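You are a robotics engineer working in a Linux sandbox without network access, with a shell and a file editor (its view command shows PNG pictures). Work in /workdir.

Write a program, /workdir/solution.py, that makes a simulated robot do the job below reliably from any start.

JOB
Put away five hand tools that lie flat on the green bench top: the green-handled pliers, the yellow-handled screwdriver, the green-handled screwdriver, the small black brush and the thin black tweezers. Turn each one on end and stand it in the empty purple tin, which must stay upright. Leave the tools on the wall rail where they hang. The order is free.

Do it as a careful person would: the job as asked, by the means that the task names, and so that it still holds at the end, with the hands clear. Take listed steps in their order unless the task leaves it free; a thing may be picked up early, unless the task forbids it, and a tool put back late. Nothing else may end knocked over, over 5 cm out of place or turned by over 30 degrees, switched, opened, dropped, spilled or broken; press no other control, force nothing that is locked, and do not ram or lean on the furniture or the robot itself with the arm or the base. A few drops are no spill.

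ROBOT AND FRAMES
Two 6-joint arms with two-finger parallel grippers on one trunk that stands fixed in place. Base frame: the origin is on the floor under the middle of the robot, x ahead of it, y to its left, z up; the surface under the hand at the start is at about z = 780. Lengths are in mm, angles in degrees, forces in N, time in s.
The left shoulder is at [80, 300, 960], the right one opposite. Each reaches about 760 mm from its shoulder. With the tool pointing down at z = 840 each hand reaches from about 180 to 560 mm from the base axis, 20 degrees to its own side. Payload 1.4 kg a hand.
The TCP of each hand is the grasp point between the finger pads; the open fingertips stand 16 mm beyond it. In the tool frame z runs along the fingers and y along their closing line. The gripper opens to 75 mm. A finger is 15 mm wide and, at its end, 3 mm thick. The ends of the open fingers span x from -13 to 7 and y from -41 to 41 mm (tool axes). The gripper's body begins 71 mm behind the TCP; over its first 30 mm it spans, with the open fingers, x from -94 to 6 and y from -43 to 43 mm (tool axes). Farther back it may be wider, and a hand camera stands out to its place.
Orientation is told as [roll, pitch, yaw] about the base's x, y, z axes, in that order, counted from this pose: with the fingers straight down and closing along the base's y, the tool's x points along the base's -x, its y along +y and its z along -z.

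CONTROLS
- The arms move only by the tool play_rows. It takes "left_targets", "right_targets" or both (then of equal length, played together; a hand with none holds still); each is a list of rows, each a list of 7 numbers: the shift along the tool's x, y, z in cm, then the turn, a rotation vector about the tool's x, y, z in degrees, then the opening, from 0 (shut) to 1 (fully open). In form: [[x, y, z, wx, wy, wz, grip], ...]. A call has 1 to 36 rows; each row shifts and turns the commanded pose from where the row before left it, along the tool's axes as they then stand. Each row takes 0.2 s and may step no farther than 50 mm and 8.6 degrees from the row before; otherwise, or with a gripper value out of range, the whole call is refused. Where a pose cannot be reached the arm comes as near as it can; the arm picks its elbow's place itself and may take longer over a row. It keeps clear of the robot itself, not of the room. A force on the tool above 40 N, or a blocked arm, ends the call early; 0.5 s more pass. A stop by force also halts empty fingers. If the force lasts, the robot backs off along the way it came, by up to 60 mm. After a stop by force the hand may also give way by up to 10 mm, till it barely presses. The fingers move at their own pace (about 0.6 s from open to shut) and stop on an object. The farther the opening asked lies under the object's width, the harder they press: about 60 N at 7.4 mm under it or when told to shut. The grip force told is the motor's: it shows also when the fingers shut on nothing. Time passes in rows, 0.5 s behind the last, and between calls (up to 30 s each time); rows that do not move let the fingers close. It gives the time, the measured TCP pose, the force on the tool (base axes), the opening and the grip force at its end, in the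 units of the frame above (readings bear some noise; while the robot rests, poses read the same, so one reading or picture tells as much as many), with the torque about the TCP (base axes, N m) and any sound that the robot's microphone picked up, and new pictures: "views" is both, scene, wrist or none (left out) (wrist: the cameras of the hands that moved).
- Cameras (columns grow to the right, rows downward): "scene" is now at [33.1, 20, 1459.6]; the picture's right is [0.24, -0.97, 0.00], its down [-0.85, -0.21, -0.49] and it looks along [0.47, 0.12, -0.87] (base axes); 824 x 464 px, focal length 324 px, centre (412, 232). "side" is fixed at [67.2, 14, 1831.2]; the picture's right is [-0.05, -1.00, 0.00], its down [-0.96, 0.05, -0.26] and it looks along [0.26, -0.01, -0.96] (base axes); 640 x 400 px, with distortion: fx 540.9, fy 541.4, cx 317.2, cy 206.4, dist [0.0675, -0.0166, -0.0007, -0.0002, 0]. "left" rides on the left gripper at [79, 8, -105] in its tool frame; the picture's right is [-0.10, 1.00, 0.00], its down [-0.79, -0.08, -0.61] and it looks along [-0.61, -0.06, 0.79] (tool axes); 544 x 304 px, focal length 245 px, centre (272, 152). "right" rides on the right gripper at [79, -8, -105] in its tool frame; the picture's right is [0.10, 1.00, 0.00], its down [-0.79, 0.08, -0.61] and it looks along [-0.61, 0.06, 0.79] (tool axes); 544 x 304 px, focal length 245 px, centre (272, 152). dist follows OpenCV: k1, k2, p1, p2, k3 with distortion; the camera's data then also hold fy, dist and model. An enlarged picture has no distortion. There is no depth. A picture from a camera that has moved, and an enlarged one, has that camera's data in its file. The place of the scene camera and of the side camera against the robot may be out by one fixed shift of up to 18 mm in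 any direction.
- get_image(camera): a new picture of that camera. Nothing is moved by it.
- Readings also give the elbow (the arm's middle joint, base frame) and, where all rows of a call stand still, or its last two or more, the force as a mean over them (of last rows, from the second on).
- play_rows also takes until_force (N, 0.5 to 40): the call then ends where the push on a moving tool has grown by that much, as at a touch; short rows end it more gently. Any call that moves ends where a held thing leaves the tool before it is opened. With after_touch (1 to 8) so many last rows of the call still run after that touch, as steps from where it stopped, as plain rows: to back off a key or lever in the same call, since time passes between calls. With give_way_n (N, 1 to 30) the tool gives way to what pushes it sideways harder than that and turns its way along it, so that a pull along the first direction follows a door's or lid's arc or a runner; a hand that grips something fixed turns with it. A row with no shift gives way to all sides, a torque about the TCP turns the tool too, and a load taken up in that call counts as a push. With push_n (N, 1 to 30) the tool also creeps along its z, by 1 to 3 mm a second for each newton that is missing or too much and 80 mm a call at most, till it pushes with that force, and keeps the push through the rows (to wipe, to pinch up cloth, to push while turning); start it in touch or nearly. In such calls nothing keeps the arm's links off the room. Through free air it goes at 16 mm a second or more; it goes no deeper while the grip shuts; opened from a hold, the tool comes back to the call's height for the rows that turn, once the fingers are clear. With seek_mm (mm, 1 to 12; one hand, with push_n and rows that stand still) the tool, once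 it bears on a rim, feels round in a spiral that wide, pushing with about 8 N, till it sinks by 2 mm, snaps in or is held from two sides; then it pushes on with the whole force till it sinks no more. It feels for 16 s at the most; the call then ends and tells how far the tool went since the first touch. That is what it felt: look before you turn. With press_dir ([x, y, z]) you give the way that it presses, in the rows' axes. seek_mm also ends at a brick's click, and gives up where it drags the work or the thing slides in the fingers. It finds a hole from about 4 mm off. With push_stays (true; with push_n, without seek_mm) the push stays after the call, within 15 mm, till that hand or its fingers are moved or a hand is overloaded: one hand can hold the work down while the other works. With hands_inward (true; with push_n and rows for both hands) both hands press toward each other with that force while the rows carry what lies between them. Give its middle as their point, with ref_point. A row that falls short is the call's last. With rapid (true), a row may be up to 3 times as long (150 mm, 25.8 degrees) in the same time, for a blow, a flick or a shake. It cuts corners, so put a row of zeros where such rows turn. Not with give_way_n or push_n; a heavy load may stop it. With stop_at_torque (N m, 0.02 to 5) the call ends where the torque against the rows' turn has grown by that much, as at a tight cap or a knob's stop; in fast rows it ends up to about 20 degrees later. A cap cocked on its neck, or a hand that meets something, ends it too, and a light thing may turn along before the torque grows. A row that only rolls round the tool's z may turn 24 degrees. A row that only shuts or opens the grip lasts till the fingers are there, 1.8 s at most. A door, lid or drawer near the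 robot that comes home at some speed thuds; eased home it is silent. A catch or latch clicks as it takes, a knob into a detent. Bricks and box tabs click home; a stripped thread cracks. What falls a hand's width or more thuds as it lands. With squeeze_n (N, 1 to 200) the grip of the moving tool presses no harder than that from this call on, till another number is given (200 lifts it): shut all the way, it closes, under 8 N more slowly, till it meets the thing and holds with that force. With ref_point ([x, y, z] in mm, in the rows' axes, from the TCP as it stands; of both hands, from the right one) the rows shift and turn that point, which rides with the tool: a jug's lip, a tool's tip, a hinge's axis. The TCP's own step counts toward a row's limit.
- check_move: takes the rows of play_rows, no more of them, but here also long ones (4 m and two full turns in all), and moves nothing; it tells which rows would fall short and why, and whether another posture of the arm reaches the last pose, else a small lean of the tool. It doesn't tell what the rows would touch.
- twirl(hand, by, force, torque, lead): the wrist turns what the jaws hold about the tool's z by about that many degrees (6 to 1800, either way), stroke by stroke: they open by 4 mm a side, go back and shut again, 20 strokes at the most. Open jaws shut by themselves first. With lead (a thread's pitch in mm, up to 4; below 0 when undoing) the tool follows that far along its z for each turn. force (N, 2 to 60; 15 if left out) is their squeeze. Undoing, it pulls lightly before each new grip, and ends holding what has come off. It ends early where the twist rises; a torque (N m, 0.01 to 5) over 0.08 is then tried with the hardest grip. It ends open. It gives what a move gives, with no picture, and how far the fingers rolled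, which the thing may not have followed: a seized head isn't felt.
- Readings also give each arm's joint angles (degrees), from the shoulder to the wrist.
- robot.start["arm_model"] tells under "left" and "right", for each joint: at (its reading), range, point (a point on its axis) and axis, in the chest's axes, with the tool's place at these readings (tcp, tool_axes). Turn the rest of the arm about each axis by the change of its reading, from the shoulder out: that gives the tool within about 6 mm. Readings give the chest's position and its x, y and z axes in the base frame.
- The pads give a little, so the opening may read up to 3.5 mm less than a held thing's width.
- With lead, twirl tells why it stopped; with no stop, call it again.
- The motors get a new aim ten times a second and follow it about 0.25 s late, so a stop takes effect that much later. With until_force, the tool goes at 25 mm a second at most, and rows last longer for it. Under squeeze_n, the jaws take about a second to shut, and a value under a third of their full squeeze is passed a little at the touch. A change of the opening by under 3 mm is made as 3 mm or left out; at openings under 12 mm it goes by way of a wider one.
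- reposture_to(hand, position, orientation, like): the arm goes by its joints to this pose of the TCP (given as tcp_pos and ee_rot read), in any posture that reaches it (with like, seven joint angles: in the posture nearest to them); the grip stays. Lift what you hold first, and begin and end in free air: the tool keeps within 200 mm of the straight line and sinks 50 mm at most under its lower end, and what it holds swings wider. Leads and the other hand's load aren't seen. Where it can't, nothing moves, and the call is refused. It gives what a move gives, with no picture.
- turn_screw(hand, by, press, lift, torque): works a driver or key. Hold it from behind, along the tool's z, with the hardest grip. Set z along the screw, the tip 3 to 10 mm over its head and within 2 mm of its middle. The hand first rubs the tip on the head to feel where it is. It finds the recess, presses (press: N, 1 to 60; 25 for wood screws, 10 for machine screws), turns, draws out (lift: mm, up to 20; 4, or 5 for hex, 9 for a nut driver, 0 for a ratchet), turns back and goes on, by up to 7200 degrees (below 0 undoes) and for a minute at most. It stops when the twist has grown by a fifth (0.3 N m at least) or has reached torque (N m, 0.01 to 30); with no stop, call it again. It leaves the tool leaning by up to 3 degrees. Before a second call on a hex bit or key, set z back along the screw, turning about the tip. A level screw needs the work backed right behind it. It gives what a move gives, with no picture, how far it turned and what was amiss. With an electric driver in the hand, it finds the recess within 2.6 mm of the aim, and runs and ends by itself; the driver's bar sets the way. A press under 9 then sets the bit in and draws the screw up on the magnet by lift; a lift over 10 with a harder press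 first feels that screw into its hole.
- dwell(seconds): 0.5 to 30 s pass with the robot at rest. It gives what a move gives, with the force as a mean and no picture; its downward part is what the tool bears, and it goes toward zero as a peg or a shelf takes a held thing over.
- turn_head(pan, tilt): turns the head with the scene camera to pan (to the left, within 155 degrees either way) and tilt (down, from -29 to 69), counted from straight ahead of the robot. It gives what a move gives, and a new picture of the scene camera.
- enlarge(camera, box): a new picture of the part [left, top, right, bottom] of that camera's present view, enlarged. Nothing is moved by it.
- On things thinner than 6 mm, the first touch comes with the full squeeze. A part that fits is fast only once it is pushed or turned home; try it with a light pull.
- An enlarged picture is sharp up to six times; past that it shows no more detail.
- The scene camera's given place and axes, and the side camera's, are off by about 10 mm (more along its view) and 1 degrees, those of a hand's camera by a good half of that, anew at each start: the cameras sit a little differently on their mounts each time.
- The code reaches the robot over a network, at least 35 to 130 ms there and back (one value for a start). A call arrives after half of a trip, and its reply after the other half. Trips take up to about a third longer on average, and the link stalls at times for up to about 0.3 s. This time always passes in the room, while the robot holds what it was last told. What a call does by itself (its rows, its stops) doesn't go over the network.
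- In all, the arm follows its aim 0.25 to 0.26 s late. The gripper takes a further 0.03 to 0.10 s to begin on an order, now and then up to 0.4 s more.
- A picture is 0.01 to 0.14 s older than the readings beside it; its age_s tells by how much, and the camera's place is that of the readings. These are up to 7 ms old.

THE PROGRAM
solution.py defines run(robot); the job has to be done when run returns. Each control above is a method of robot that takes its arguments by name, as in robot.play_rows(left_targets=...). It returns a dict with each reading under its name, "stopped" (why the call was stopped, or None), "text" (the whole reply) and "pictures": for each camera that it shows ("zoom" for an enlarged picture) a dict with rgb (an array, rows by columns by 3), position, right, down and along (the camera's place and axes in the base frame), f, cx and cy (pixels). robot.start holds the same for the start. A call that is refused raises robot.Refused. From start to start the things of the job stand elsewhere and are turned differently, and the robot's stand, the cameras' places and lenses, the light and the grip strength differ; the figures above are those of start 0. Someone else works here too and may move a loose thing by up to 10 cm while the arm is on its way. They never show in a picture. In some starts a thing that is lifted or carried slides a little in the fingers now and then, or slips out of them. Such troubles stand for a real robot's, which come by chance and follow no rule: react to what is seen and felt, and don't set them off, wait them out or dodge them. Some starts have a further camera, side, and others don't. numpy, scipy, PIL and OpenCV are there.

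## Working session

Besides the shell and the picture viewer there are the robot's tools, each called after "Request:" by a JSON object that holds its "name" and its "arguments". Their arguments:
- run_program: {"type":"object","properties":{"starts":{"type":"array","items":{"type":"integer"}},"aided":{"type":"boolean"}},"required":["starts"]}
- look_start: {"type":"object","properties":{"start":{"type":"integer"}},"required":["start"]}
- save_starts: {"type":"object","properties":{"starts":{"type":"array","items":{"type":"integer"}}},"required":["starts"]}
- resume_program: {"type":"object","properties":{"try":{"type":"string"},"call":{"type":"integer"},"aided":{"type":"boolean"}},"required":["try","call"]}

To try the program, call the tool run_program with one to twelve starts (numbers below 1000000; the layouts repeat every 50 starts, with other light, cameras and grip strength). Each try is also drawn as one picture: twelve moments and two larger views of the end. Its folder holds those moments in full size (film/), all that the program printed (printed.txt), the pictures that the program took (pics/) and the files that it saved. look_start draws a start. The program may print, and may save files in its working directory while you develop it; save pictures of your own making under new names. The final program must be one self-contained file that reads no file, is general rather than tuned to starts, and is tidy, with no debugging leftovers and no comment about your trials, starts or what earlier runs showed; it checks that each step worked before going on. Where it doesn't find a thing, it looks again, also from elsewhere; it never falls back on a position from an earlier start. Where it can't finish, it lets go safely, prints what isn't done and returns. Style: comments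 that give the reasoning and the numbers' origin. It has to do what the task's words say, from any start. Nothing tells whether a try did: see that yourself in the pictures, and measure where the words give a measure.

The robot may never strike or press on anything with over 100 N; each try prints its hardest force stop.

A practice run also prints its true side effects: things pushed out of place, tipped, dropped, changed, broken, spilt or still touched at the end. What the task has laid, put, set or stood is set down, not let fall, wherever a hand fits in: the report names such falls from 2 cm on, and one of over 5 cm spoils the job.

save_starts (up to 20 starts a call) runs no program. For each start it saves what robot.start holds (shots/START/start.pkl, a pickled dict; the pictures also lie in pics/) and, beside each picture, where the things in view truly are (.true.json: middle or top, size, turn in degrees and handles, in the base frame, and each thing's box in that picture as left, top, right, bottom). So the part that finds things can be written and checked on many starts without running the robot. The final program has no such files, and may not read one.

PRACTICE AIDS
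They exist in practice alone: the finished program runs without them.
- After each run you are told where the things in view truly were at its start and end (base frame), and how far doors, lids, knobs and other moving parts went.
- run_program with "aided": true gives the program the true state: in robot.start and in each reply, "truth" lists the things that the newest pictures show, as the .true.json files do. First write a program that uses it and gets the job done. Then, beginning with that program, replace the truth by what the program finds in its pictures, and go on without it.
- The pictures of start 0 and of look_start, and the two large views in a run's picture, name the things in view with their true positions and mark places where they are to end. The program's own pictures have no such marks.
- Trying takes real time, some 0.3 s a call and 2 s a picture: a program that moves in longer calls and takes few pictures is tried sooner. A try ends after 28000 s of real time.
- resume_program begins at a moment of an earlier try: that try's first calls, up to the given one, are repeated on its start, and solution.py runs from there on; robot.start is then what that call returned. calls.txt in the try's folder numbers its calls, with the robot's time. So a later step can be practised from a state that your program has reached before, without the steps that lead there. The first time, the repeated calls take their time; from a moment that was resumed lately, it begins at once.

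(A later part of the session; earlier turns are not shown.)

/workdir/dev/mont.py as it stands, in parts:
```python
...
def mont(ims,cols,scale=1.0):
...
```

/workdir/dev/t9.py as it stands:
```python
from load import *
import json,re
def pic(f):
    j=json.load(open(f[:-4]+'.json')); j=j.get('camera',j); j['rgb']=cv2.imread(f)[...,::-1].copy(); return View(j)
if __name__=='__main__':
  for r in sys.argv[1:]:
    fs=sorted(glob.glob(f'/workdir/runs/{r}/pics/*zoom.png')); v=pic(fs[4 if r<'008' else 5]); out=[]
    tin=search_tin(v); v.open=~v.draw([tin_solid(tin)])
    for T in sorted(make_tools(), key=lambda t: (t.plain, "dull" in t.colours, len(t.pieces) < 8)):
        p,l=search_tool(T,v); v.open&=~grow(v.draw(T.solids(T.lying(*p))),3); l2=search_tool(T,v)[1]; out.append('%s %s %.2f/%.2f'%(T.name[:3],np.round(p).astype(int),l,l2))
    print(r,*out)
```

View /workdir/runs/021_start24/film.png

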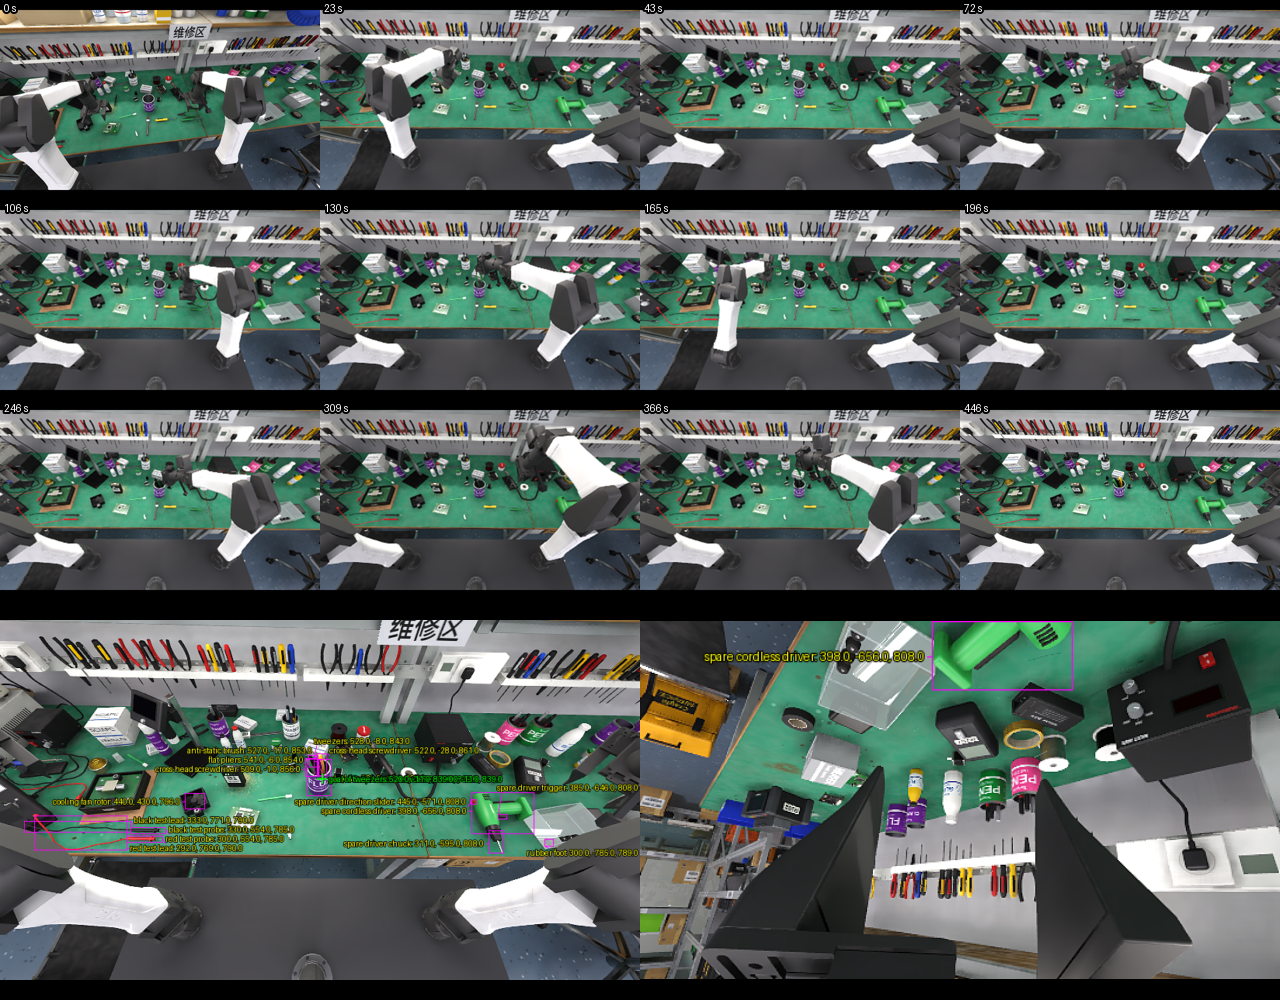

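Request:
{"name": "run_program", "arguments": {"starts": [26,27,28,29,30,31]}}

```text
start 26: the program ran to its end; ended at 1040 s after 446 calls; force stops 0; side effects: none; picture: runs/022_start26/film.png
truly, at the start (base frame, mm): flat pliers middle [392.0, -287.0, 785.0], turned -180.0 degrees; tool tin middle [531.0, 3.0, 837.0], turned 18.0 degrees; anti-static brush middle [398.0, -89.0, 786.0], turned 90.0 degrees; cross-head screwdriver middle [350.0, -124.0, 789.0], turned -180.0 degrees; cross-head screwdriver middle [330.0, -304.0, 789.0], turned -180.0 degrees; tweezers middle [526.0, 291.0, 784.0], turned -93.0 degrees; flat pliers moving half middle [363.0, -298.0, 785.0], turned to 0.0 degrees (shut 0.0, open 25.0); splicer battery middle [480.0, 300.0, 826.0], turned -90.0 degrees; supply board middle [330.0, 250.0, 789.0], turned -100.0 degrees; cooling fan module middle [380.0, 425.0, 794.0], turned -150.0 degrees; hot air hose middle [472.0, -410.0, 795.0]; cooling fan rotor middle [390.0, 430.0, 796.0], turned to -0.0 degrees (shut 0.0, open 360.0); tweezers sprung leg middle [532.0, 291.0, 784.0], turned to -0.0 degrees (shut 0.0, open 4.0); label tape middle [530.0, -370.0, 789.0], turned 180.0 degrees; hot air wand middle [585.0, -252.0, 834.0], turned 20.0 degrees; foam swab middle [414.0, 148.0, 784.0], turned -80.0 degrees
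truly, at the end (base frame, mm): flat pliers middle [545.0, 11.0, 853.0], turned 151.0 degrees; tool tin middle [531.0, 3.0, 837.0], turned 18.0 degrees; anti-static brush middle [535.0, 6.0, 852.0], turned -132.0 degrees; cross-head screwdriver middle [531.0, -5.0, 860.0], turned 120.0 degrees; cross-head screwdriver middle [517.0, 10.0, 857.0], turned 88.0 degrees; tweezers middle [526.0, 291.0, 784.0], turned -93.0 degrees; spare driver chuck middle [261.0, -595.0, 808.0], turned to -0.0 degrees (shut 0.0, open 360.0); microscope power key middle [550.0, 541.0, 1009.0], slid to -0.0 (shut 0.0, open 3.0); spare driver trigger middle [335.0, -646.0, 808.0], slid to -0.0 (shut 0.0, open 6.0); spare cordless driver middle [348.0, -656.0, 808.0], turned 177.0 degrees; spare driver direction slider middle [395.0, -571.0, 808.0], slid to 0.0 (shut 0.0, open 14.0); black test probe middle [280.0, 554.0, 785.0], turned -90.0 degrees; red test probe middle [250.0, 554.0, 785.0], turned -90.0 degrees; open splicer chassis middle [420.0, 710.0, 813.0], turned -82.0 degrees; cooling fan rotor middle [390.0, 430.0, 796.0], turned to -0.0 degrees (shut 0.0, open 360.0); cooling fan module middle [380.0, 425.0, 794.0], turned -150.0 degrees
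truly, parts that move: flat pliers moving half turns from 0 (shut) to 25 (open) degrees: 0 at the start, 0 to 0 on the way, -0 at the end; cooling fan rotor turns from 0 (shut) to 360 (open) degrees: -0 at the start, -0 to -0 on the way, -0 at the end; tweezers sprung leg turns from 0 (shut) to 4 (open) degrees: -0 at the start, -0 to -0 on the way, -0 at the end; hot air station power switch turns from -7 (shut) to 7 (open) degrees: -7 at the start, -7 to -7 on the way, -7 at the end; hot air station heat dial turns from 0 (shut) to 120 (open) degrees: 0 at the start, 0 to 0 on the way, 0 at the end; spare driver chuck turns from 0 (shut) to 360 (open) degrees: -0 at the start, -0 to -0 on the way, -0 at the end; microscope power key slides from 0 (shut) to 3 (open) mm: -0 at the start, -0 to -0 on the way, -0 at the end; spare driver trigger slides from 0 (shut) to 6 (open) mm: -0 at the start, -0 to -0 on the way, -0 at the end
Looking again: the tweezers cannot be found.
Looking again: the tweezers cannot be found.
Looking again: the tweezers is not where it was.
Looking again: the tweezers cannot be found.
Looking again: the tweezers cannot be found.
Looking again: the tweezers cannot be found.
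Looking again: the tweezers cannot be found.
Looking again: the right arm did not get there: stopped in row 5 (right hand): the held thing left the tool; the commanded pose is now the measured one.
Looking again: the yellow-handled screwdriver hangs so that it cannot be put in.
Not done: tweezers not in the tin.

start 27: the program ran to its end; ended at 495 s after 299 calls; force stops 0; side effects: none; picture: runs/022_start27/film.png
truly, at the start (base frame, mm): flat pliers middle [392.0, -187.0, 785.0], turned -180.0 degrees; tool tin middle [457.0, 85.0, 837.0], turned -94.0 degrees; anti-static brush middle [237.0, 23.0, 786.0], turned -50.0 degrees; cross-head screwdriver middle [350.0, -24.0, 789.0], turned -180.0 degrees; cross-head screwdriver middle [330.0, -204.0, 789.0], turned -180.0 degrees; tweezers middle [541.0, 315.0, 784.0], turned 8.0 degrees; hot air hose middle [472.0, -310.0, 795.0]; foam swab middle [414.0, 248.0, 784.0], turned -80.0 degrees; supply board middle [330.0, 350.0, 789.0], turned -100.0 degrees; splicer battery middle [480.0, 400.0, 826.0], turned -90.0 degrees; flat pliers moving half middle [363.0, -198.0, 785.0], turned to 0.0 degrees (shut 0.0, open 25.0); label tape middle [530.0, -270.0, 789.0], turned 180.0 degrees; tweezers sprung leg middle [541.0, 321.0, 784.0], turned to -0.0 degrees (shut 0.0, open 4.0); spare driver direction slider middle [395.0, -471.0, 808.0], slid to 0.0 (shut 0.0, open 14.0); suspect fuse middle [271.0, 185.0, 785.0], turned -70.0 degrees; stepper motor middle [543.0, 188.0, 794.0], turned -160.0 degrees
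truly, at the end (base frame, mm): flat pliers middle [475.0, 93.0, 854.0], turned 147.0 degrees; tool tin middle [457.0, 85.0, 837.0], turned -94.0 degrees; anti-static brush middle [451.0, 94.0, 852.0], turned -111.0 degrees; cross-head screwdriver middle [462.0, 80.0, 858.0], turned 174.0 degrees; cross-head screwdriver middle [439.0, 88.0, 858.0], turned 126.0 degrees; tweezers middle [468.0, 93.0, 838.0], turned 132.0 degrees; microscope power key middle [550.0, 641.0, 1009.0], slid to -0.0 (shut 0.0, open 3.0); spare driver trigger middle [335.0, -546.0, 808.0], slid to -0.0 (shut 0.0, open 6.0); spare driver chuck middle [261.0, -495.0, 808.0], turned to -0.0 degrees (shut 0.0, open 360.0); spare cordless driver middle [348.0, -556.0, 808.0], turned 177.0 degrees; spare driver direction slider middle [395.0, -471.0, 808.0], slid to 0.0 (shut 0.0, open 14.0); rubber foot middle [250.0, -685.0, 789.0], turned -80.0 degrees; cooling fan rotor middle [390.0, 530.0, 796.0], turned to -0.0 degrees (shut 0.0, open 360.0); black test probe middle [280.0, 654.0, 785.0], turned -90.0 degrees; cooling fan module middle [380.0, 525.0, 794.0], turned -150.0 degrees; red test probe middle [250.0, 654.0, 785.0], turned -90.0 degrees
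truly, parts that move: flat pliers moving half turns from 0 (shut) to 25 (open) degrees: 0 at the start, 0 to 0.3 on the way, 0.3 at the end; tweezers sprung leg turns from 0 (shut) to 4 (open) degrees: -0 at the start, -0 to 4.2 on the way, -0 at the end; spare driver direction slider slides from 0 (shut) to 14 (open) mm: 0 at the start, 0 to 0 on the way, 0 at the end; hot air station power switch turns from -7 (shut) to 7 (open) degrees: -7 at the start, -7 to -7 on the way, -7 at the end; hot air station heat dial turns from 0 (shut) to 120 (open) degrees: 0 at the start, 0 to 0 on the way, 0 at the end; spare driver chuck turns from 0 (shut) to 360 (open) degrees: -0 at the start, -0 to -0 on the way, -0 at the end; microscope power key slides from 0 (shut) to 3 (open) mm: -0 at the start, -0 to -0 on the way, -0 at the end; spare driver trigger slides from 0 (shut) to 6 (open) mm: -0 at the start, -0 to -0 on the way, -0 at the end
Looking again: the fingers closed to 11 mm on the brush.

start 28: the program ran to its end; ended at 419 s after 249 calls; force stops 0; side effects: none; picture: runs/022_start28/film.png
truly, at the start (base frame, mm): flat pliers middle [442.0, -237.0, 785.0], turned -180.0 degrees; tool tin middle [520.0, 50.0, 837.0], turned -180.0 degrees; anti-static brush middle [295.0, -40.0, 786.0], turned -123.0 degrees; cross-head screwdriver middle [400.0, -74.0, 789.0], turned -180.0 degrees; cross-head screwdriver middle [380.0, -254.0, 789.0], turned -180.0 degrees; tweezers middle [632.0, 257.0, 784.0], turned -146.0 degrees; supply board middle [380.0, 300.0, 789.0], turned -100.0 degrees; flat pliers moving half middle [413.0, -248.0, 785.0], turned to 0.0 degrees (shut 0.0, open 25.0); splicer battery middle [530.0, 350.0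, 826.0], turned -90.0 degrees; hot air hose middle [522.0, -360.0, 795.0]; foam swab middle [464.0, 198.0, 784.0], turned -80.0 degrees; cooling fan module middle [430.0, 475.0, 794.0], turned -150.0 degrees; suspect fuse middle [321.0, 135.0, 785.0], turned -70.0 degrees; label tape middle [580.0, -320.0, 789.0], turned 180.0 degrees; cooling fan rotor middle [440.0, 480.0, 796.0], turned to -0.0 degrees (shut 0.0, open 360.0); spare driver direction slider middle [445.0, -521.0, 808.0], slid to 0.0 (shut 0.0, open 14.0)
truly, at the end (base frame, mm): flat pliers middle [534.0, 59.0, 853.0], turned 151.0 degrees; tool tin middle [520.0, 50.0, 837.0], turned -180.0 degrees; anti-static brush middle [529.0, 48.0, 850.0], turned 138.0 degrees; cross-head screwdriver middle [518.0, 52.0, 862.0], turned 178.0 degrees; cross-head screwdriver middle [502.0, 56.0, 858.0], turned 95.0 degrees; tweezers middle [531.0, 38.0, 842.0], turned 111.0 degrees; spare driver chuck middle [311.0, -545.0, 808.0], turned to -0.0 degrees (shut 0.0, open 360.0); spare driver trigger middle [385.0, -596.0, 808.0], slid to -0.0 (shut 0.0, open 6.0); spare cordless driver middle [398.0, -606.0, 808.0], turned 177.0 degrees; red test probe middle [300.0, 604.0, 785.0], turned -90.0 degrees; black test probe middle [330.0, 604.0, 785.0], turned -90.0 degrees; spare driver direction slider middle [445.0, -521.0, 808.0], slid to 0.0 (shut 0.0, open 14.0); microscope power key middle [600.0, 591.0, 1009.0], slid to -0.0 (shut 0.0, open 3.0); rubber foot middle [300.0, -735.0, 789.0], turned -80.0 degrees; cooling fan rotor middle [440.0, 480.0, 796.0], turned to -0.0 degrees (shut 0.0, open 360.0); cooling fan module middle [430.0, 475.0, 794.0], turned -150.0 degrees
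truly, parts that move: flat pliers moving half turns from 0 (shut) to 25 (open) degrees: 0 at the start, 0 to 0.7 on the way, 0.7 at the end; cooling fan rotor turns from 0 (shut) to 360 (open) degrees: -0 at the start, -0 to -0 on the way, -0 at the end; spare driver direction slider slides from 0 (shut) to 14 (open) mm: 0 at the start, 0 to 0 on the way, 0 at the end; spare driver trigger slides from 0 (shut) to 6 (open) mm: -0 at the start, -0 to -0 on the way, -0 at the end; microscope power key slides from 0 (shut) to 3 (open) mm: -0 at the start, -0 to -0 on the way, -0 at the end; spare driver chuck turns from 0 (shut) to 360 (open) degrees: -0 at the start, -0 to -0 on the way, -0 at the end; tweezers sprung leg turns from 0 (shut) to 4 (open) degrees: -0 at the start, -0 to 4.2 on the way, -0 at the end; hot air station power switch turns from -7 (shut) to 7 (open) degrees: -7 at the start, -7 to -7 on the way, -7 at the end

start 29: the program ran to its end; ended at 495 s after 294 calls; force stops 0; side effects: none; picture: runs/022_start29/film.png
truly, at the start (base frame, mm): flat pliers middle [392.0, -287.0, 785.0], turned -180.0 degrees; tool tin middle [422.0, -79.0, 837.0], turned -10.0 degrees; anti-static brush middle [316.0, 21.0, 786.0], turned 173.0 degrees; cross-head screwdriver middle [350.0, -124.0, 789.0], turned -180.0 degrees; cross-head screwdriver middle [330.0, -304.0, 789.0], turned -180.0 degrees; tweezers middle [457.0, 133.0, 784.0], turned 83.0 degrees; splicer battery middle [480.0, 300.0, 826.0], turned -90.0 degrees; flat pliers moving half middle [363.0, -298.0, 785.0], turned to 0.0 degrees (shut 0.0, open 25.0); supply board middle [330.0, 250.0, 789.0], turned -100.0 degrees; hot air hose middle [472.0, -410.0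, 795.0]; cooling fan module middle [380.0, 425.0, 794.0], turned -150.0 degrees; cooling fan rotor middle [390.0, 430.0, 796.0], turned to -0.0 degrees (shut 0.0, open 360.0); label tape middle [530.0, -370.0, 789.0], turned 180.0 degrees; hot air wand middle [585.0, -252.0, 834.0], turned 20.0 degrees; foam swab middle [414.0, 148.0, 784.0], turned -80.0 degrees; tweezers sprung leg middle [451.0, 133.0, 784.0], turned to -0.0 degrees (shut 0.0, open 4.0)
truly, at the end (base frame, mm): flat pliers middle [443.0, -78.0, 854.0], turned 137.0 degrees; tool tin middle [423.0, -80.0, 837.0], turned -11.0 degrees; anti-static brush middle [436.0, -91.0, 853.0], turned 106.0 degrees; cross-head screwdriver middle [425.0, -81.0, 858.0], turned -161.0 degrees; cross-head screwdriver middle [411.0, -71.0, 857.0], turned 116.0 degrees; tweezers middle [427.0, -102.0, 843.0], turned 47.0 degrees; microscope power key middle [550.0, 541.0, 1009.0], slid to -0.0 (shut 0.0, open 3.0); spare driver chuck middle [261.0, -595.0, 808.0], turned to -0.0 degrees (shut 0.0, open 360.0); spare driver trigger middle [335.0, -646.0, 808.0], slid to -0.0 (shut 0.0, open 6.0); black test probe middle [280.0, 554.0, 785.0], turned -90.0 degrees; red test probe middle [250.0, 554.0, 785.0], turned -90.0 degrees; spare cordless driver middle [348.0, -656.0, 808.0], turned 177.0 degrees; spare driver direction slider middle [395.0, -571.0, 808.0], slid to 0.0 (shut 0.0, open 14.0); cooling fan rotor middle [390.0, 430.0, 796.0], turned to -0.0 degrees (shut 0.0, open 360.0); cooling fan module middle [380.0, 425.0, 794.0], turned -150.0 degrees; open splicer chassis middle [420.0, 710.0, 813.0], turned -82.0 degrees
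truly, parts that move: flat pliers moving half turns from 0 (shut) to 25 (open) degrees: 0 at the start, 0 to 0.2 on the way, 0.2 at the end; cooling fan rotor turns from 0 (shut) to 360 (open) degrees: -0 at the start, -0 to -0 on the way, -0 at the end; tweezers sprung leg turns from 0 (shut) to 4 (open) degrees: -0 at the start, -0 to 4.2 on the way, -0 at the end; spare driver direction slider slides from 0 (shut) to 14 (open) mm: 0 at the start, 0 to 0 on the way, 0 at the end; hot air station heat dial turns from 0 (shut) to 120 (open) degrees: 0 at the start, 0 to 0 on the way, 0 at the end; hot air station air dial turns from 0 (shut) to 90 (open) degrees: 0 at the start, 0 to 0 on the way, 0 at the end; microscope power key slides from 0 (shut) to 3 (open) mm: -0 at the start, -0 to -0 on the way, -0 at the end; spare driver chuck turns from 0 (shut) to 360 (open) degrees: -0 at the start, -0 to -0 on the way, -0 at the end
Looking again: the brush is not where it was.

start 30: the program ran to its end; ended at 538 s after 327 calls; force stops 0; side effects: none; picture: runs/022_start30/film.png
truly, at the start (base frame, mm): flat pliers middle [442.0, -237.0, 785.0], turned -180.0 degrees; tool tin middle [555.0, 46.0, 837.0], turned -74.0 degrees; anti-static brush middle [391.0, 147.0, 786.0], turned 88.0 degrees; cross-head screwdriver middle [400.0, -74.0, 789.0], turned -180.0 degrees; cross-head screwdriver middle [380.0, -254.0, 789.0], turned -180.0 degrees; tweezers middle [564.0, 219.0, 784.0], turned -131.0 degrees; supply board middle [380.0, 300.0, 789.0], turned -100.0 degrees; flat pliers moving half middle [413.0, -248.0, 785.0], turned to 0.0 degrees (shut 0.0, open 25.0); splicer battery middle [530.0, 350.0, 826.0], turned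 -90.0 degrees; hot air hose middle [522.0, -360.0, 795.0]; foam swab middle [464.0, 198.0, 784.0], turned -80.0 degrees; cooling fan module middle [430.0, 475.0, 794.0], turned -150.0 degrees; suspect fuse middle [321.0, 135.0, 785.0], turned -70.0 degrees; cooling fan rotor middle [440.0, 480.0, 796.0], turned to -0.0 degrees (shut 0.0, open 360.0); label tape middle [580.0, -320.0, 789.0], turned 180.0 degrees; tweezers sprung leg middle [568.0, 215.0, 784.0], turned to -0.0 degrees (shut 0.0, open 4.0)
truly, at the end (base frame, mm): flat pliers middle [570.0, 54.0, 853.0], turned 142.0 degrees; tool tin middle [555.0, 46.0, 837.0], turned -74.0 degrees; anti-static brush middle [555.0, 54.0, 853.0], turned -113.0 degrees; cross-head screwdriver middle [554.0, 40.0, 860.0], turned 179.0 degrees; cross-head screwdriver middle [539.0, 53.0, 857.0], turned 137.0 degrees; tweezers middle [562.0, 50.0, 838.0], turned -68.0 degrees; spare driver chuck middle [311.0, -545.0, 808.0], turned to -0.0 degrees (shut 0.0, open 360.0); red test probe middle [300.0, 604.0, 785.0], turned -90.0 degrees; spare driver trigger middle [385.0, -596.0, 808.0], slid to -0.0 (shut 0.0, open 6.0); black test probe middle [330.0, 604.0, 785.0], turned -90.0 degrees; spare cordless driver middle [398.0, -606.0, 808.0], turned 177.0 degrees; spare driver direction slider middle [445.0, -521.0, 808.0], slid to 0.0 (shut 0.0, open 14.0); cooling fan rotor middle [440.0, 480.0, 796.0], turned to -0.0 degrees (shut 0.0, open 360.0); rubber foot middle [300.0, -735.0, 789.0], turned -80.0 degrees; cooling fan module middle [430.0, 475.0, 794.0], turned -150.0 degrees; rubber foot middle [305.0, -761.0, 789.0], turned -80.0 degrees
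truly, parts that move: flat pliers moving half turns from 0 (shut) to 25 (open) degrees: 0 at the start, 0 to 0.7 on the way, 0.7 at the end; cooling fan rotor turns from 0 (shut) to 360 (open) degrees: -0 at the start, -0 to -0 on the way, -0 at the end; tweezers sprung leg turns from 0 (shut) to 4 (open) degrees: -0 at the start, -0 to 4.3 on the way, -0 at the end; spare driver direction slider slides from 0 (shut) to 14 (open) mm: 0 at the start, 0 to 0 on the way, 0 at the end; spare driver chuck turns from 0 (shut) to 360 (open) degrees: -0 at the start, -0 to -0 on the way, -0 at the end; spare driver trigger slides from 0 (shut) to 6 (open) mm: -0 at the start, -0 to -0 on the way, -0 at the end; hot air station power switch turns from -7 (shut) to 7 (open) degrees: -7 at the start, -7 to -7 on the way, -7 at the end; flat pliers moving half turns from 0 (shut) to 25 (open) degrees: -0 at the start, -0 to -0 on the way, -0 at the end
Looking again: the brush is not where it was.
Looking again: the left arm did not get there: stopped in row 7 (left hand): the held thing left the tool; the commanded pose is now the measured one.

start 31: the program ran to its end; ended at 436 s after 263 calls; force stops 0; side effects: none; picture: runs/022_start31/film.png
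truly, at the start (base frame, mm): flat pliers middle [492.0, -237.0, 785.0], turned -180.0 degrees; tool tin middle [570.0, 50.0, 837.0], turned -180.0 degrees; anti-static brush middle [376.0, -33.0, 786.0], turned -70.0 degrees; cross-head screwdriver middle [450.0, -74.0, 789.0], turned -180.0 degrees; cross-head screwdriver middle [430.0, -254.0, 789.0], turned -180.0 degrees; tweezers middle [672.0, 267.0, 784.0], turned -126.0 degrees; supply board middle [430.0, 300.0, 789.0], turned -100.0 degrees; flat pliers moving half middle [463.0, -248.0, 785.0], turned to 0.0 degrees (shut 0.0, open 25.0); foam swab middle [514.0, 198.0, 784.0], turned -80.0 degrees; suspect fuse middle [371.0, 135.0, 785.0], turned -70.0 degrees; splicer battery middle [580.0, 350.0, 826.0], turned -90.0 degrees; hot air hose middle [572.0, -360.0, 795.0]; cooling fan module middle [480.0, 475.0, 794.0], turned -150.0 degrees; cooling fan rotor middle [490.0, 480.0, 796.0], turned to -0.0 degrees (shut 0.0, open 360.0); label tape middle [630.0, -320.0, 789.0], turned 180.0 degrees; spare driver direction slider middle [495.0, -521.0, 808.0], slid to 0.0 (shut 0.0, open 14.0)
truly, at the end (base frame, mm): flat pliers middle [588.0, 62.0, 853.0], turned 152.0 degrees; tool tin middle [572.0, 53.0, 837.0], turned 176.0 degrees; anti-static brush middle [581.0, 39.0, 853.0], turned -174.0 degrees; cross-head screwdriver middle [561.0, 61.0, 859.0], turned 167.0 degrees; cross-head screwdriver middle [576.0, 52.0, 855.0], turned 120.0 degrees; tweezers middle [587.0, 46.0, 844.0], turned -176.0 degrees; spare driver chuck middle [361.0, -545.0, 808.0], turned to -0.0 degrees (shut 0.0, open 360.0); spare driver trigger middle [435.0, -596.0, 808.0], slid to -0.0 (shut 0.0, open 6.0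); red test probe middle [350.0, 604.0, 785.0], turned -90.0 degrees; spare cordless driver middle [448.0, -606.0, 808.0], turned 177.0 degrees; black test probe middle [380.0, 604.0, 785.0], turned -90.0 degrees; rubber foot middle [350.0, -735.0, 789.0], turned -80.0 degrees; spare driver direction slider middle [495.0, -521.0, 808.0], slid to 0.0 (shut 0.0, open 14.0); rubber foot middle [355.0, -761.0, 789.0], turned -80.0 degrees; rubber foot middle [359.0, -786.0, 789.0], turned -80.0 degrees; microscope power key middle [650.0, 591.0, 1009.0], slid to -0.0 (shut 0.0, open 3.0)
truly, parts that move: flat pliers moving half turns from 0 (shut) to 25 (open) degrees: 0 at the start, 0 to 0 on the way, -0 at the end; cooling fan rotor turns from 0 (shut) to 360 (open) degrees: -0 at the start, -0 to -0 on the way, -0 at the end; spare driver direction slider slides from 0 (shut) to 14 (open) mm: 0 at the start, 0 to 0 on the way, 0 at the end; spare driver chuck turns from 0 (shut) to 360 (open) degrees: -0 at the start, -0 to -0 on the way, -0 at the end; spare driver trigger slides from 0 (shut) to 6 (open) mm: -0 at the start, -0 to -0 on the way, -0 at the end; microscope power key slides from 0 (shut) to 3 (open) mm: -0 at the start, -0 to -0 on the way, -0 at the end; tweezers sprung leg turns from 0 (shut) to 4 (open) degrees: -0 at the start, -0 to 4.2 on the way, -0 at the end; hot air station power switch turns from -7 (shut) to 7 (open) degrees: -7 at the start, -7 to -7 on the way, -7 at the end
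```

```bash
cd /workdir && cp solution.py final_021.py && ls runs/022_start26/pics | head -60; ls runs/022_start26/pics | wc -l; cat dev/t16.py; cat dev/t18.py; cat dev/mont.py; ls shots | tr '\n' ' '
```

```text
000_left.json
000_left.png
000_right.json
000_right.png
000_scene.json
000_scene.png
000_side.json
000_side.png
006_scene.json
006_scene.png
007_zoom.json
007_zoom.png
008_zoom.json
008_zoom.png
009_zoom.json
009_zoom.png
010_zoom.json
010_zoom.png
011_zoom.json
011_zoom.png
015_left.json
015_left.png
017_left.json
017_left.png
020_left.json
020_left.png
022_left.json
022_left.png
025_left.json
025_left.png
028_left.json
028_left.png
033_right.json
033_right.png
036_right.json
036_right.png
039_right.json
039_right.png
041_right.json
041_right.png
044_right.json
044_right.png
047_right.json
047_right.png
050_zoom.json
050_zoom.png
056_right.json
056_right.png
061_right.json
061_right.png
073_zoom.json
073_zoom.png
074_right.json
074_right.png
075_zoom.json
075_zoom.png
077_zoom.json
077_zoom.png
094_zoom.json
094_zoom.png
302
from t13 import *
def make_job(d, which=1):
    cal,tiles,shots=survey_data(d); cal.learn_all(tiles,shots)
    j=Job.__new__(Job); j.calibration=cal; j.tools,j.stood,j.failures=make_tools(),[],[]; j.clutter=None
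    views=list(tiles)
    for side in shots:
        for q,v in shots[side]: v.pose=cal.camera(side,q); views.append(v)
    j.height=heights([(v,v.bare&v.open) for v in views])
    zs=[pic(f) for f in sorted(glob.glob(d+'/pics/*zoom.png'))[4:]]
    ov=[z for z in zs if abs(z.lens[0,0]-zs[0].lens[0,0])<0.01]
    for z in ov: z.pose=cal.head(z.read)
    j.first=ov[0]; j.overview=ov[which]; j.front=NEAR+np.argmax(j.first.plan(j.first.bare)[:,200:-200].mean(axis=1)>0.5)
    j.find_tin(); j.find_tools(); return j
if __name__=='__main__':
    j=make_job('/workdir/runs/'+sys.argv[1]); T=j.tools[1]; j.map_room(T); P=j.planner
    print(T.place)
    rows=[]
    for side,(along,width),sense,tilt,roll in itertools.product(['left'],T.grips,(1,-1),range(-40,50,10),range(-50,51,10)):
        g=Grip(side,T,along,width,sense,tilt,roll); c=P.grip_cost(g,T.place)
        h=shifted(g.hand(T.place),Z*g.sink); q=j.calibration.joints(side,h)
        if c<np.inf: rows.append((c,along,sense,tilt,roll,clearance(P.room,j.calibration.chains[side],q,h,g.opening),q))
    for r in sorted(rows,key=lambda r:r[0])[:22]: print('%.1f'%r[0],r[1:5],'gap %.1f'%r[5],r[6])
    hm=np.clip(j.height*2,0,255).astype(np.uint8)[::-1,::-1]; cv2.imwrite('/workdir/v/a.png',cv2.resize(hm,None,fx=4,fy=4,interpolation=0))
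from t16 import *
import time
for run in sys.argv[1:]:
    j=make_job('/workdir/runs/'+run); T=j.tools[1]
    if T.place is None: print(run,'none'); continue
    j.map_room(T); P=j.planner; t=time.time()
    f=P.fetch(T); g=f[1]; s=P.standing_grip(T,T.place,T.rolls)
    d=lambda g: g and (g.side,g.along,g.sense,g.tilt,g.roll,g.skew)
    print(run,T.place,'fetch %.1f'%f[0],d(g),f[2],'stand %.1f'%s[0],d(s[1]),'t %.1f'%(time.time()-t))
    if len(sys.argv)==2:
        rows=[]
        for (along,width),sense,tilt,roll,skew in itertools.product(T.grips,(1,-1),range(-50,40,10),range(-40,41,10),range(-60,61,15)):
            g=Grip('left',T,along,width,sense,tilt,roll,skew); c=P.grip_cost(g,T.place); h=g.landing(T.place)
            if c<np.inf: q=j.calibration.joints('left',h); rows.append((c,d(g),clearance(P.room,j.calibration.chains['left'],q,h,g.opening),q))
        for r in sorted(rows,key=lambda r:r[0])[:25]: print('%.1f'%r[0],r[1],'gap %.1f'%r[2],r[3])
import sys,cv2,numpy as np
def mont(ims,cols,scale=1.0):
    ims=[cv2.resize(i,None,fx=scale,fy=scale,interpolation=cv2.INTER_AREA if scale<1 else cv2.INTER_CUBIC) if scale!=1 else i for i in ims]
    h=max(i.shape[0] for i in ims);w=max(i.shape[1] for i in ims)
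    rows=(len(ims)+cols-1)//cols
    o=np.zeros((rows*h,cols*w,3),np.uint8)
    for k,i in enumerate(ims):
        if i.ndim==2: i=cv2.cvtColor(i,cv2.COLOR_GRAY2BGR)
        o[k//cols*h:k//cols*h+i.shape[0],k%cols*w:k%cols*w+i.shape[1]]=i
    return o
if __name__=='__main__':
    out,cols,scale=sys.argv[1],int(sys.argv[2]),float(sys.argv[3])
    ims=[]
    for f in sys.argv[4:]:
        i=cv2.imread(f); cv2.putText(i,f.split('/')[-1][:-4],(3,14),0,0.5,(0,255,255),1); ims.append(i)
    cv2.imwrite(out,mont(ims,cols,scale))
0 1 10 11 12 13 14 15 16 17 18 19 2 3 4 5 6 7 8 9 
```

View /workdir/runs/022_start26/film.png

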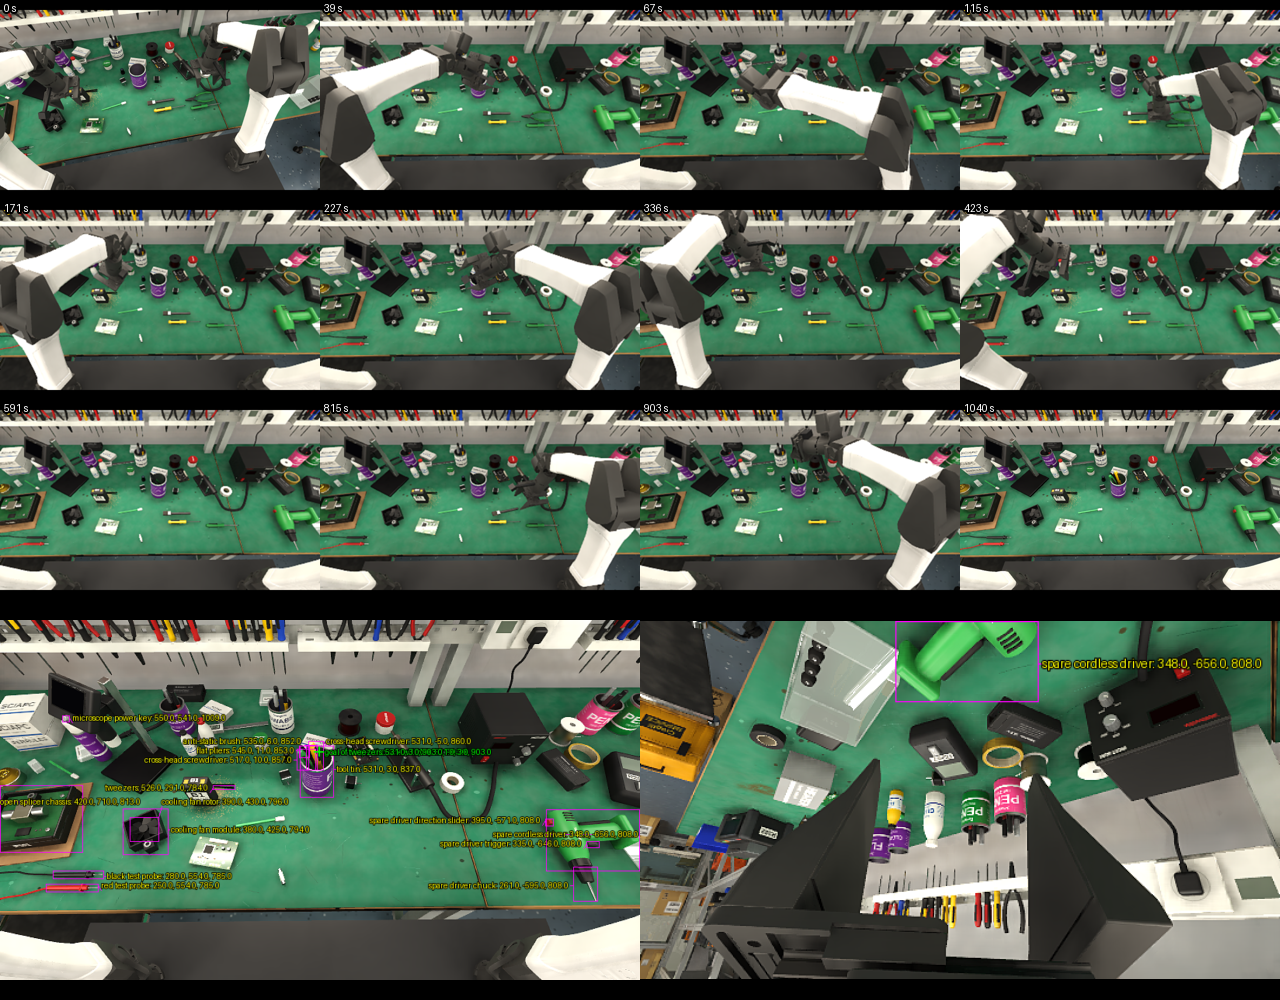

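```bash
cd /workdir && P=runs/022_start26/pics; python3 dev/mont.py v/a.png 3 1 $P/015_left.png $P/017_left.png $P/020_left.png $P/022_left.png $P/025_left.png $P/028_left.png $P/041_right.png $P/044_right.png $P/047_right.png; python3 -c "
import cv2
i=cv2.imread('$P/050_zoom.png'); print(i.shape); j=cv2.imread('$P/009_zoom.png'); print(j.shape)
from dev.mont import mont
cv2.imwrite('v/b.png',mont([i,j],1))"; cat dev/t13.py | head -40
```

```text
(464, 824, 3)
(464, 824, 3)
from t9 import *
class Fake: pass
def survey_data(d):
    n=int(d.split('start')[-1]); start=pickle.load(open(f'/workdir/shots/{n%50}/start.pkl','rb'))
    cal=Calibration(start); fs=sorted(glob.glob(d+'/pics/*.png'))
    tiles=[pic(f) for f in fs if f.endswith('zoom.png')][:4]
    shots={}
    for side in ('left','right'):
        ch=cal.chains[side]; v0=pic(d+f'/pics/000_{side}.png')
        cal.mounts[side]=np.linalg.inv(ch.forward(ch.zero))@v0.read
        shots[side]=[]
        for f in [f for f in fs if f.endswith(side+'.png')][1:7]:
            v=pic(f); q=ch.inverse(v.read@np.linalg.inv(cal.mounts[side]))
            v.pose=cal.mount(side); v.open=~grow(v.draw(hand_solids(75)[:-2]),22); v.pose=v.read
            shots[side].append((q,v))
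    return cal,tiles,shots
if __name__=='__main__':
    cal,tiles,shots=survey_data('/workdir/runs/'+sys.argv[1])
    cal.chart(tiles)
    import load
    mp=match_patches
    for side in shots:
        for q,v in shots[side]: print(side,q,cal.learn(side,q,v,True))
        cal.find_fingertips(side,[v for _,v in shots[side]])
    for it in range(2):
      for side in shots:
        for q,v in shots[side]:
            v.pose=cal.hand(side,q)@cal.mount(side); print(side,'again',v.pose[:3,3]-v.read[:3,3],rotation_vector(v.pose[:3,:3]@v.read[:3,:3].T),cal.learn(side,q,v,True))
    print(cal.x[:6]); print(cal.x[6:].reshape(-1,6))
```

View /workdir/v/a.png

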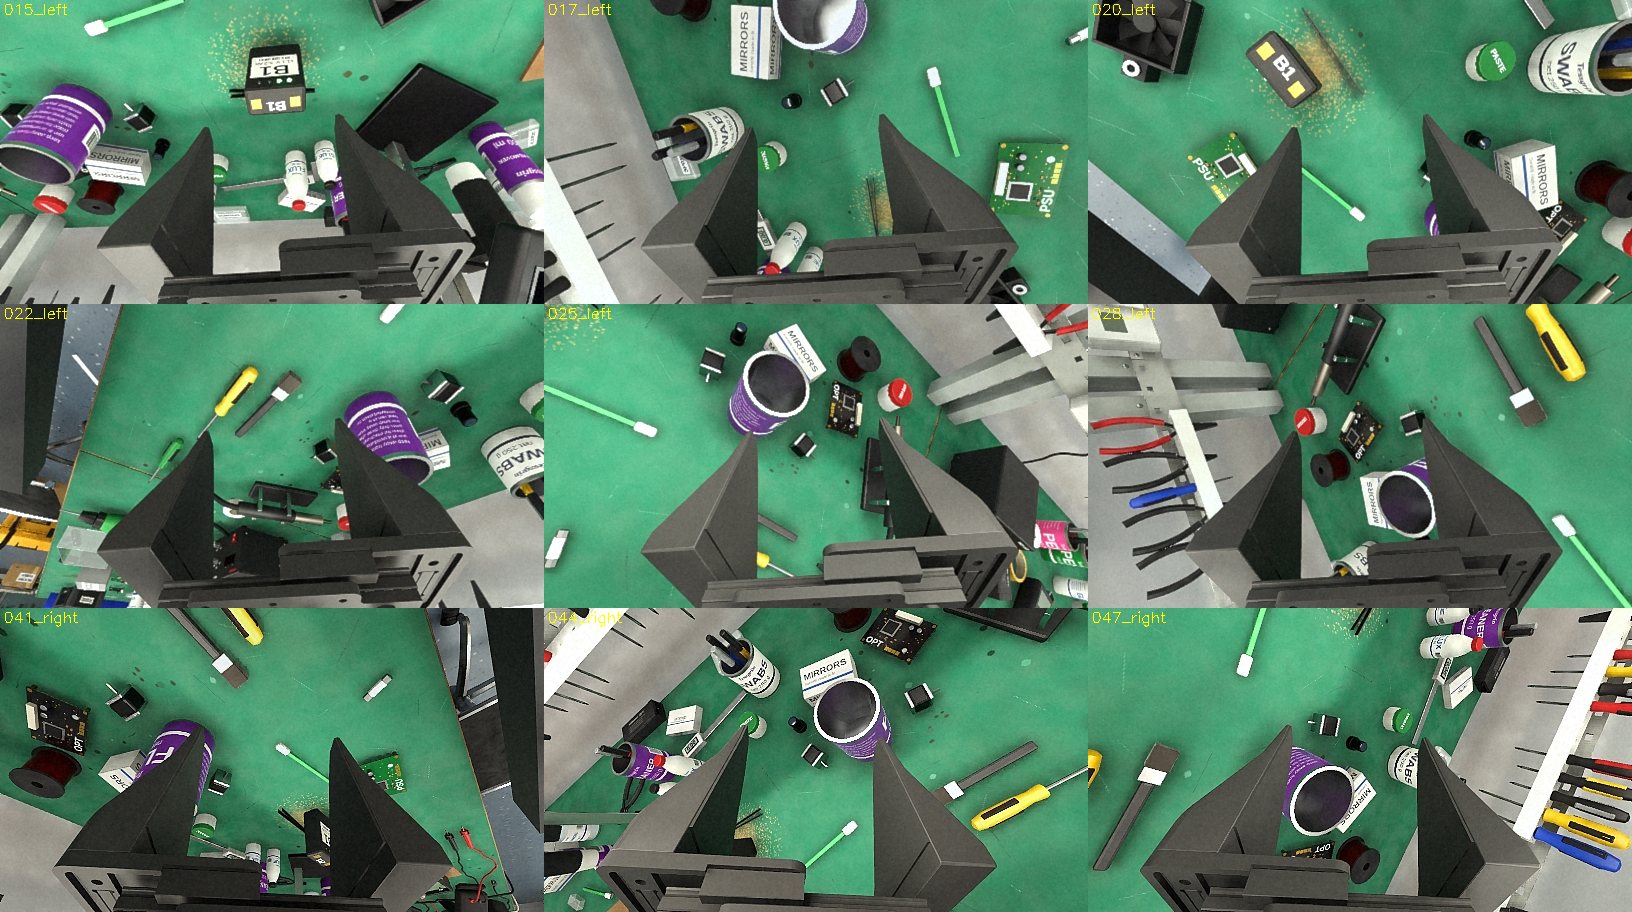

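View /workdir/v/b.png

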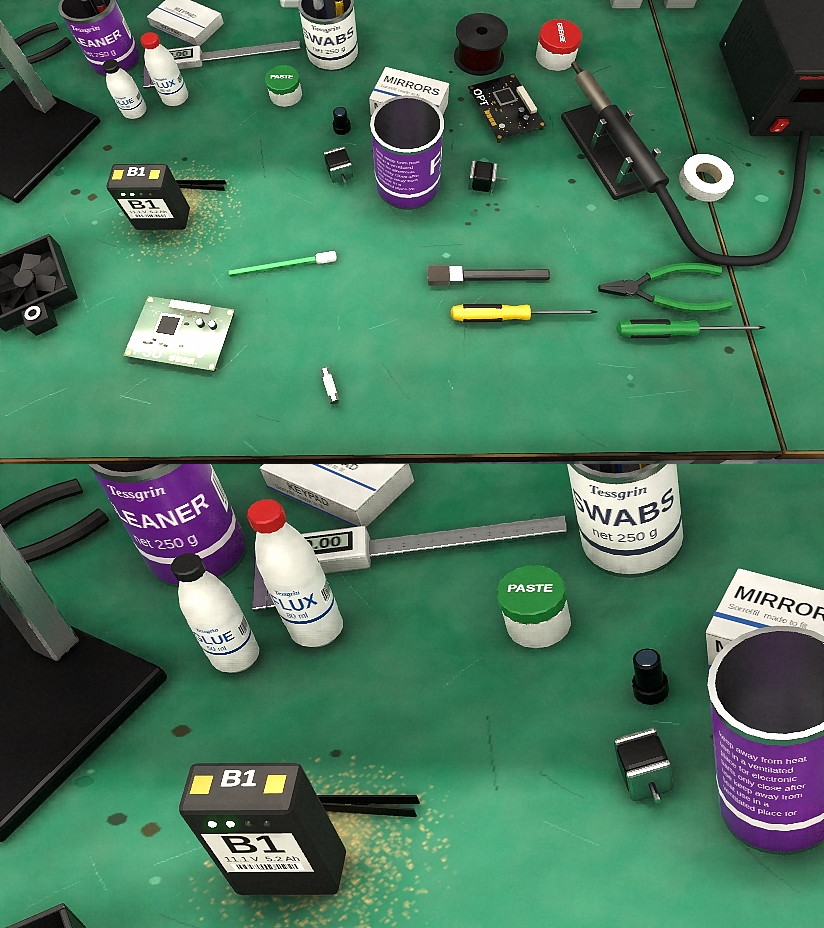

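Request:
{"name": "save_starts", "arguments": {"starts": [20,21,22,23,24,25,26,27,28,29,30,31]}}

```text
shots/20: start.pkl, pics/000_scene.true.json, pics/000_right.true.json, pics/000_left.true.json, pics/000_side.true.json
shots/21: start.pkl, pics/000_scene.true.json, pics/000_right.true.json, pics/000_left.true.json, pics/000_side.true.json
shots/22: start.pkl, pics/000_scene.true.json, pics/000_right.true.json, pics/000_left.true.json, pics/000_side.true.json
shots/23: start.pkl, pics/000_scene.true.json, pics/000_right.true.json, pics/000_left.true.json, pics/000_side.true.json
shots/24: start.pkl, pics/000_scene.true.json, pics/000_right.true.json, pics/000_left.true.json, pics/000_side.true.json
shots/25: start.pkl, pics/000_scene.true.json, pics/000_right.true.json, pics/000_left.true.json, pics/000_side.true.json
shots/26: start.pkl, pics/000_scene.true.json, pics/000_right.true.json, pics/000_left.true.json, pics/000_side.true.json
shots/27: start.pkl, pics/000_scene.true.json, pics/000_right.true.json, pics/000_left.true.json, pics/000_side.true.json
shots/28: start.pkl, pics/000_scene.true.json, pics/000_right.true.json, pics/000_left.true.json, pics/000_side.true.json
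shots/29: start.pkl, pics/000_scene.true.json, pics/000_right.true.json, pics/000_left.true.json, pics/000_side.true.json
shots/30: start.pkl, pics/000_scene.true.json, pics/000_right.true.json, pics/000_left.true.json, pics/000_side.true.json
shots/31: start.pkl, pics/000_scene.true.json, pics/000_right.true.json, pics/000_left.true.json, pics/000_side.true.json
```

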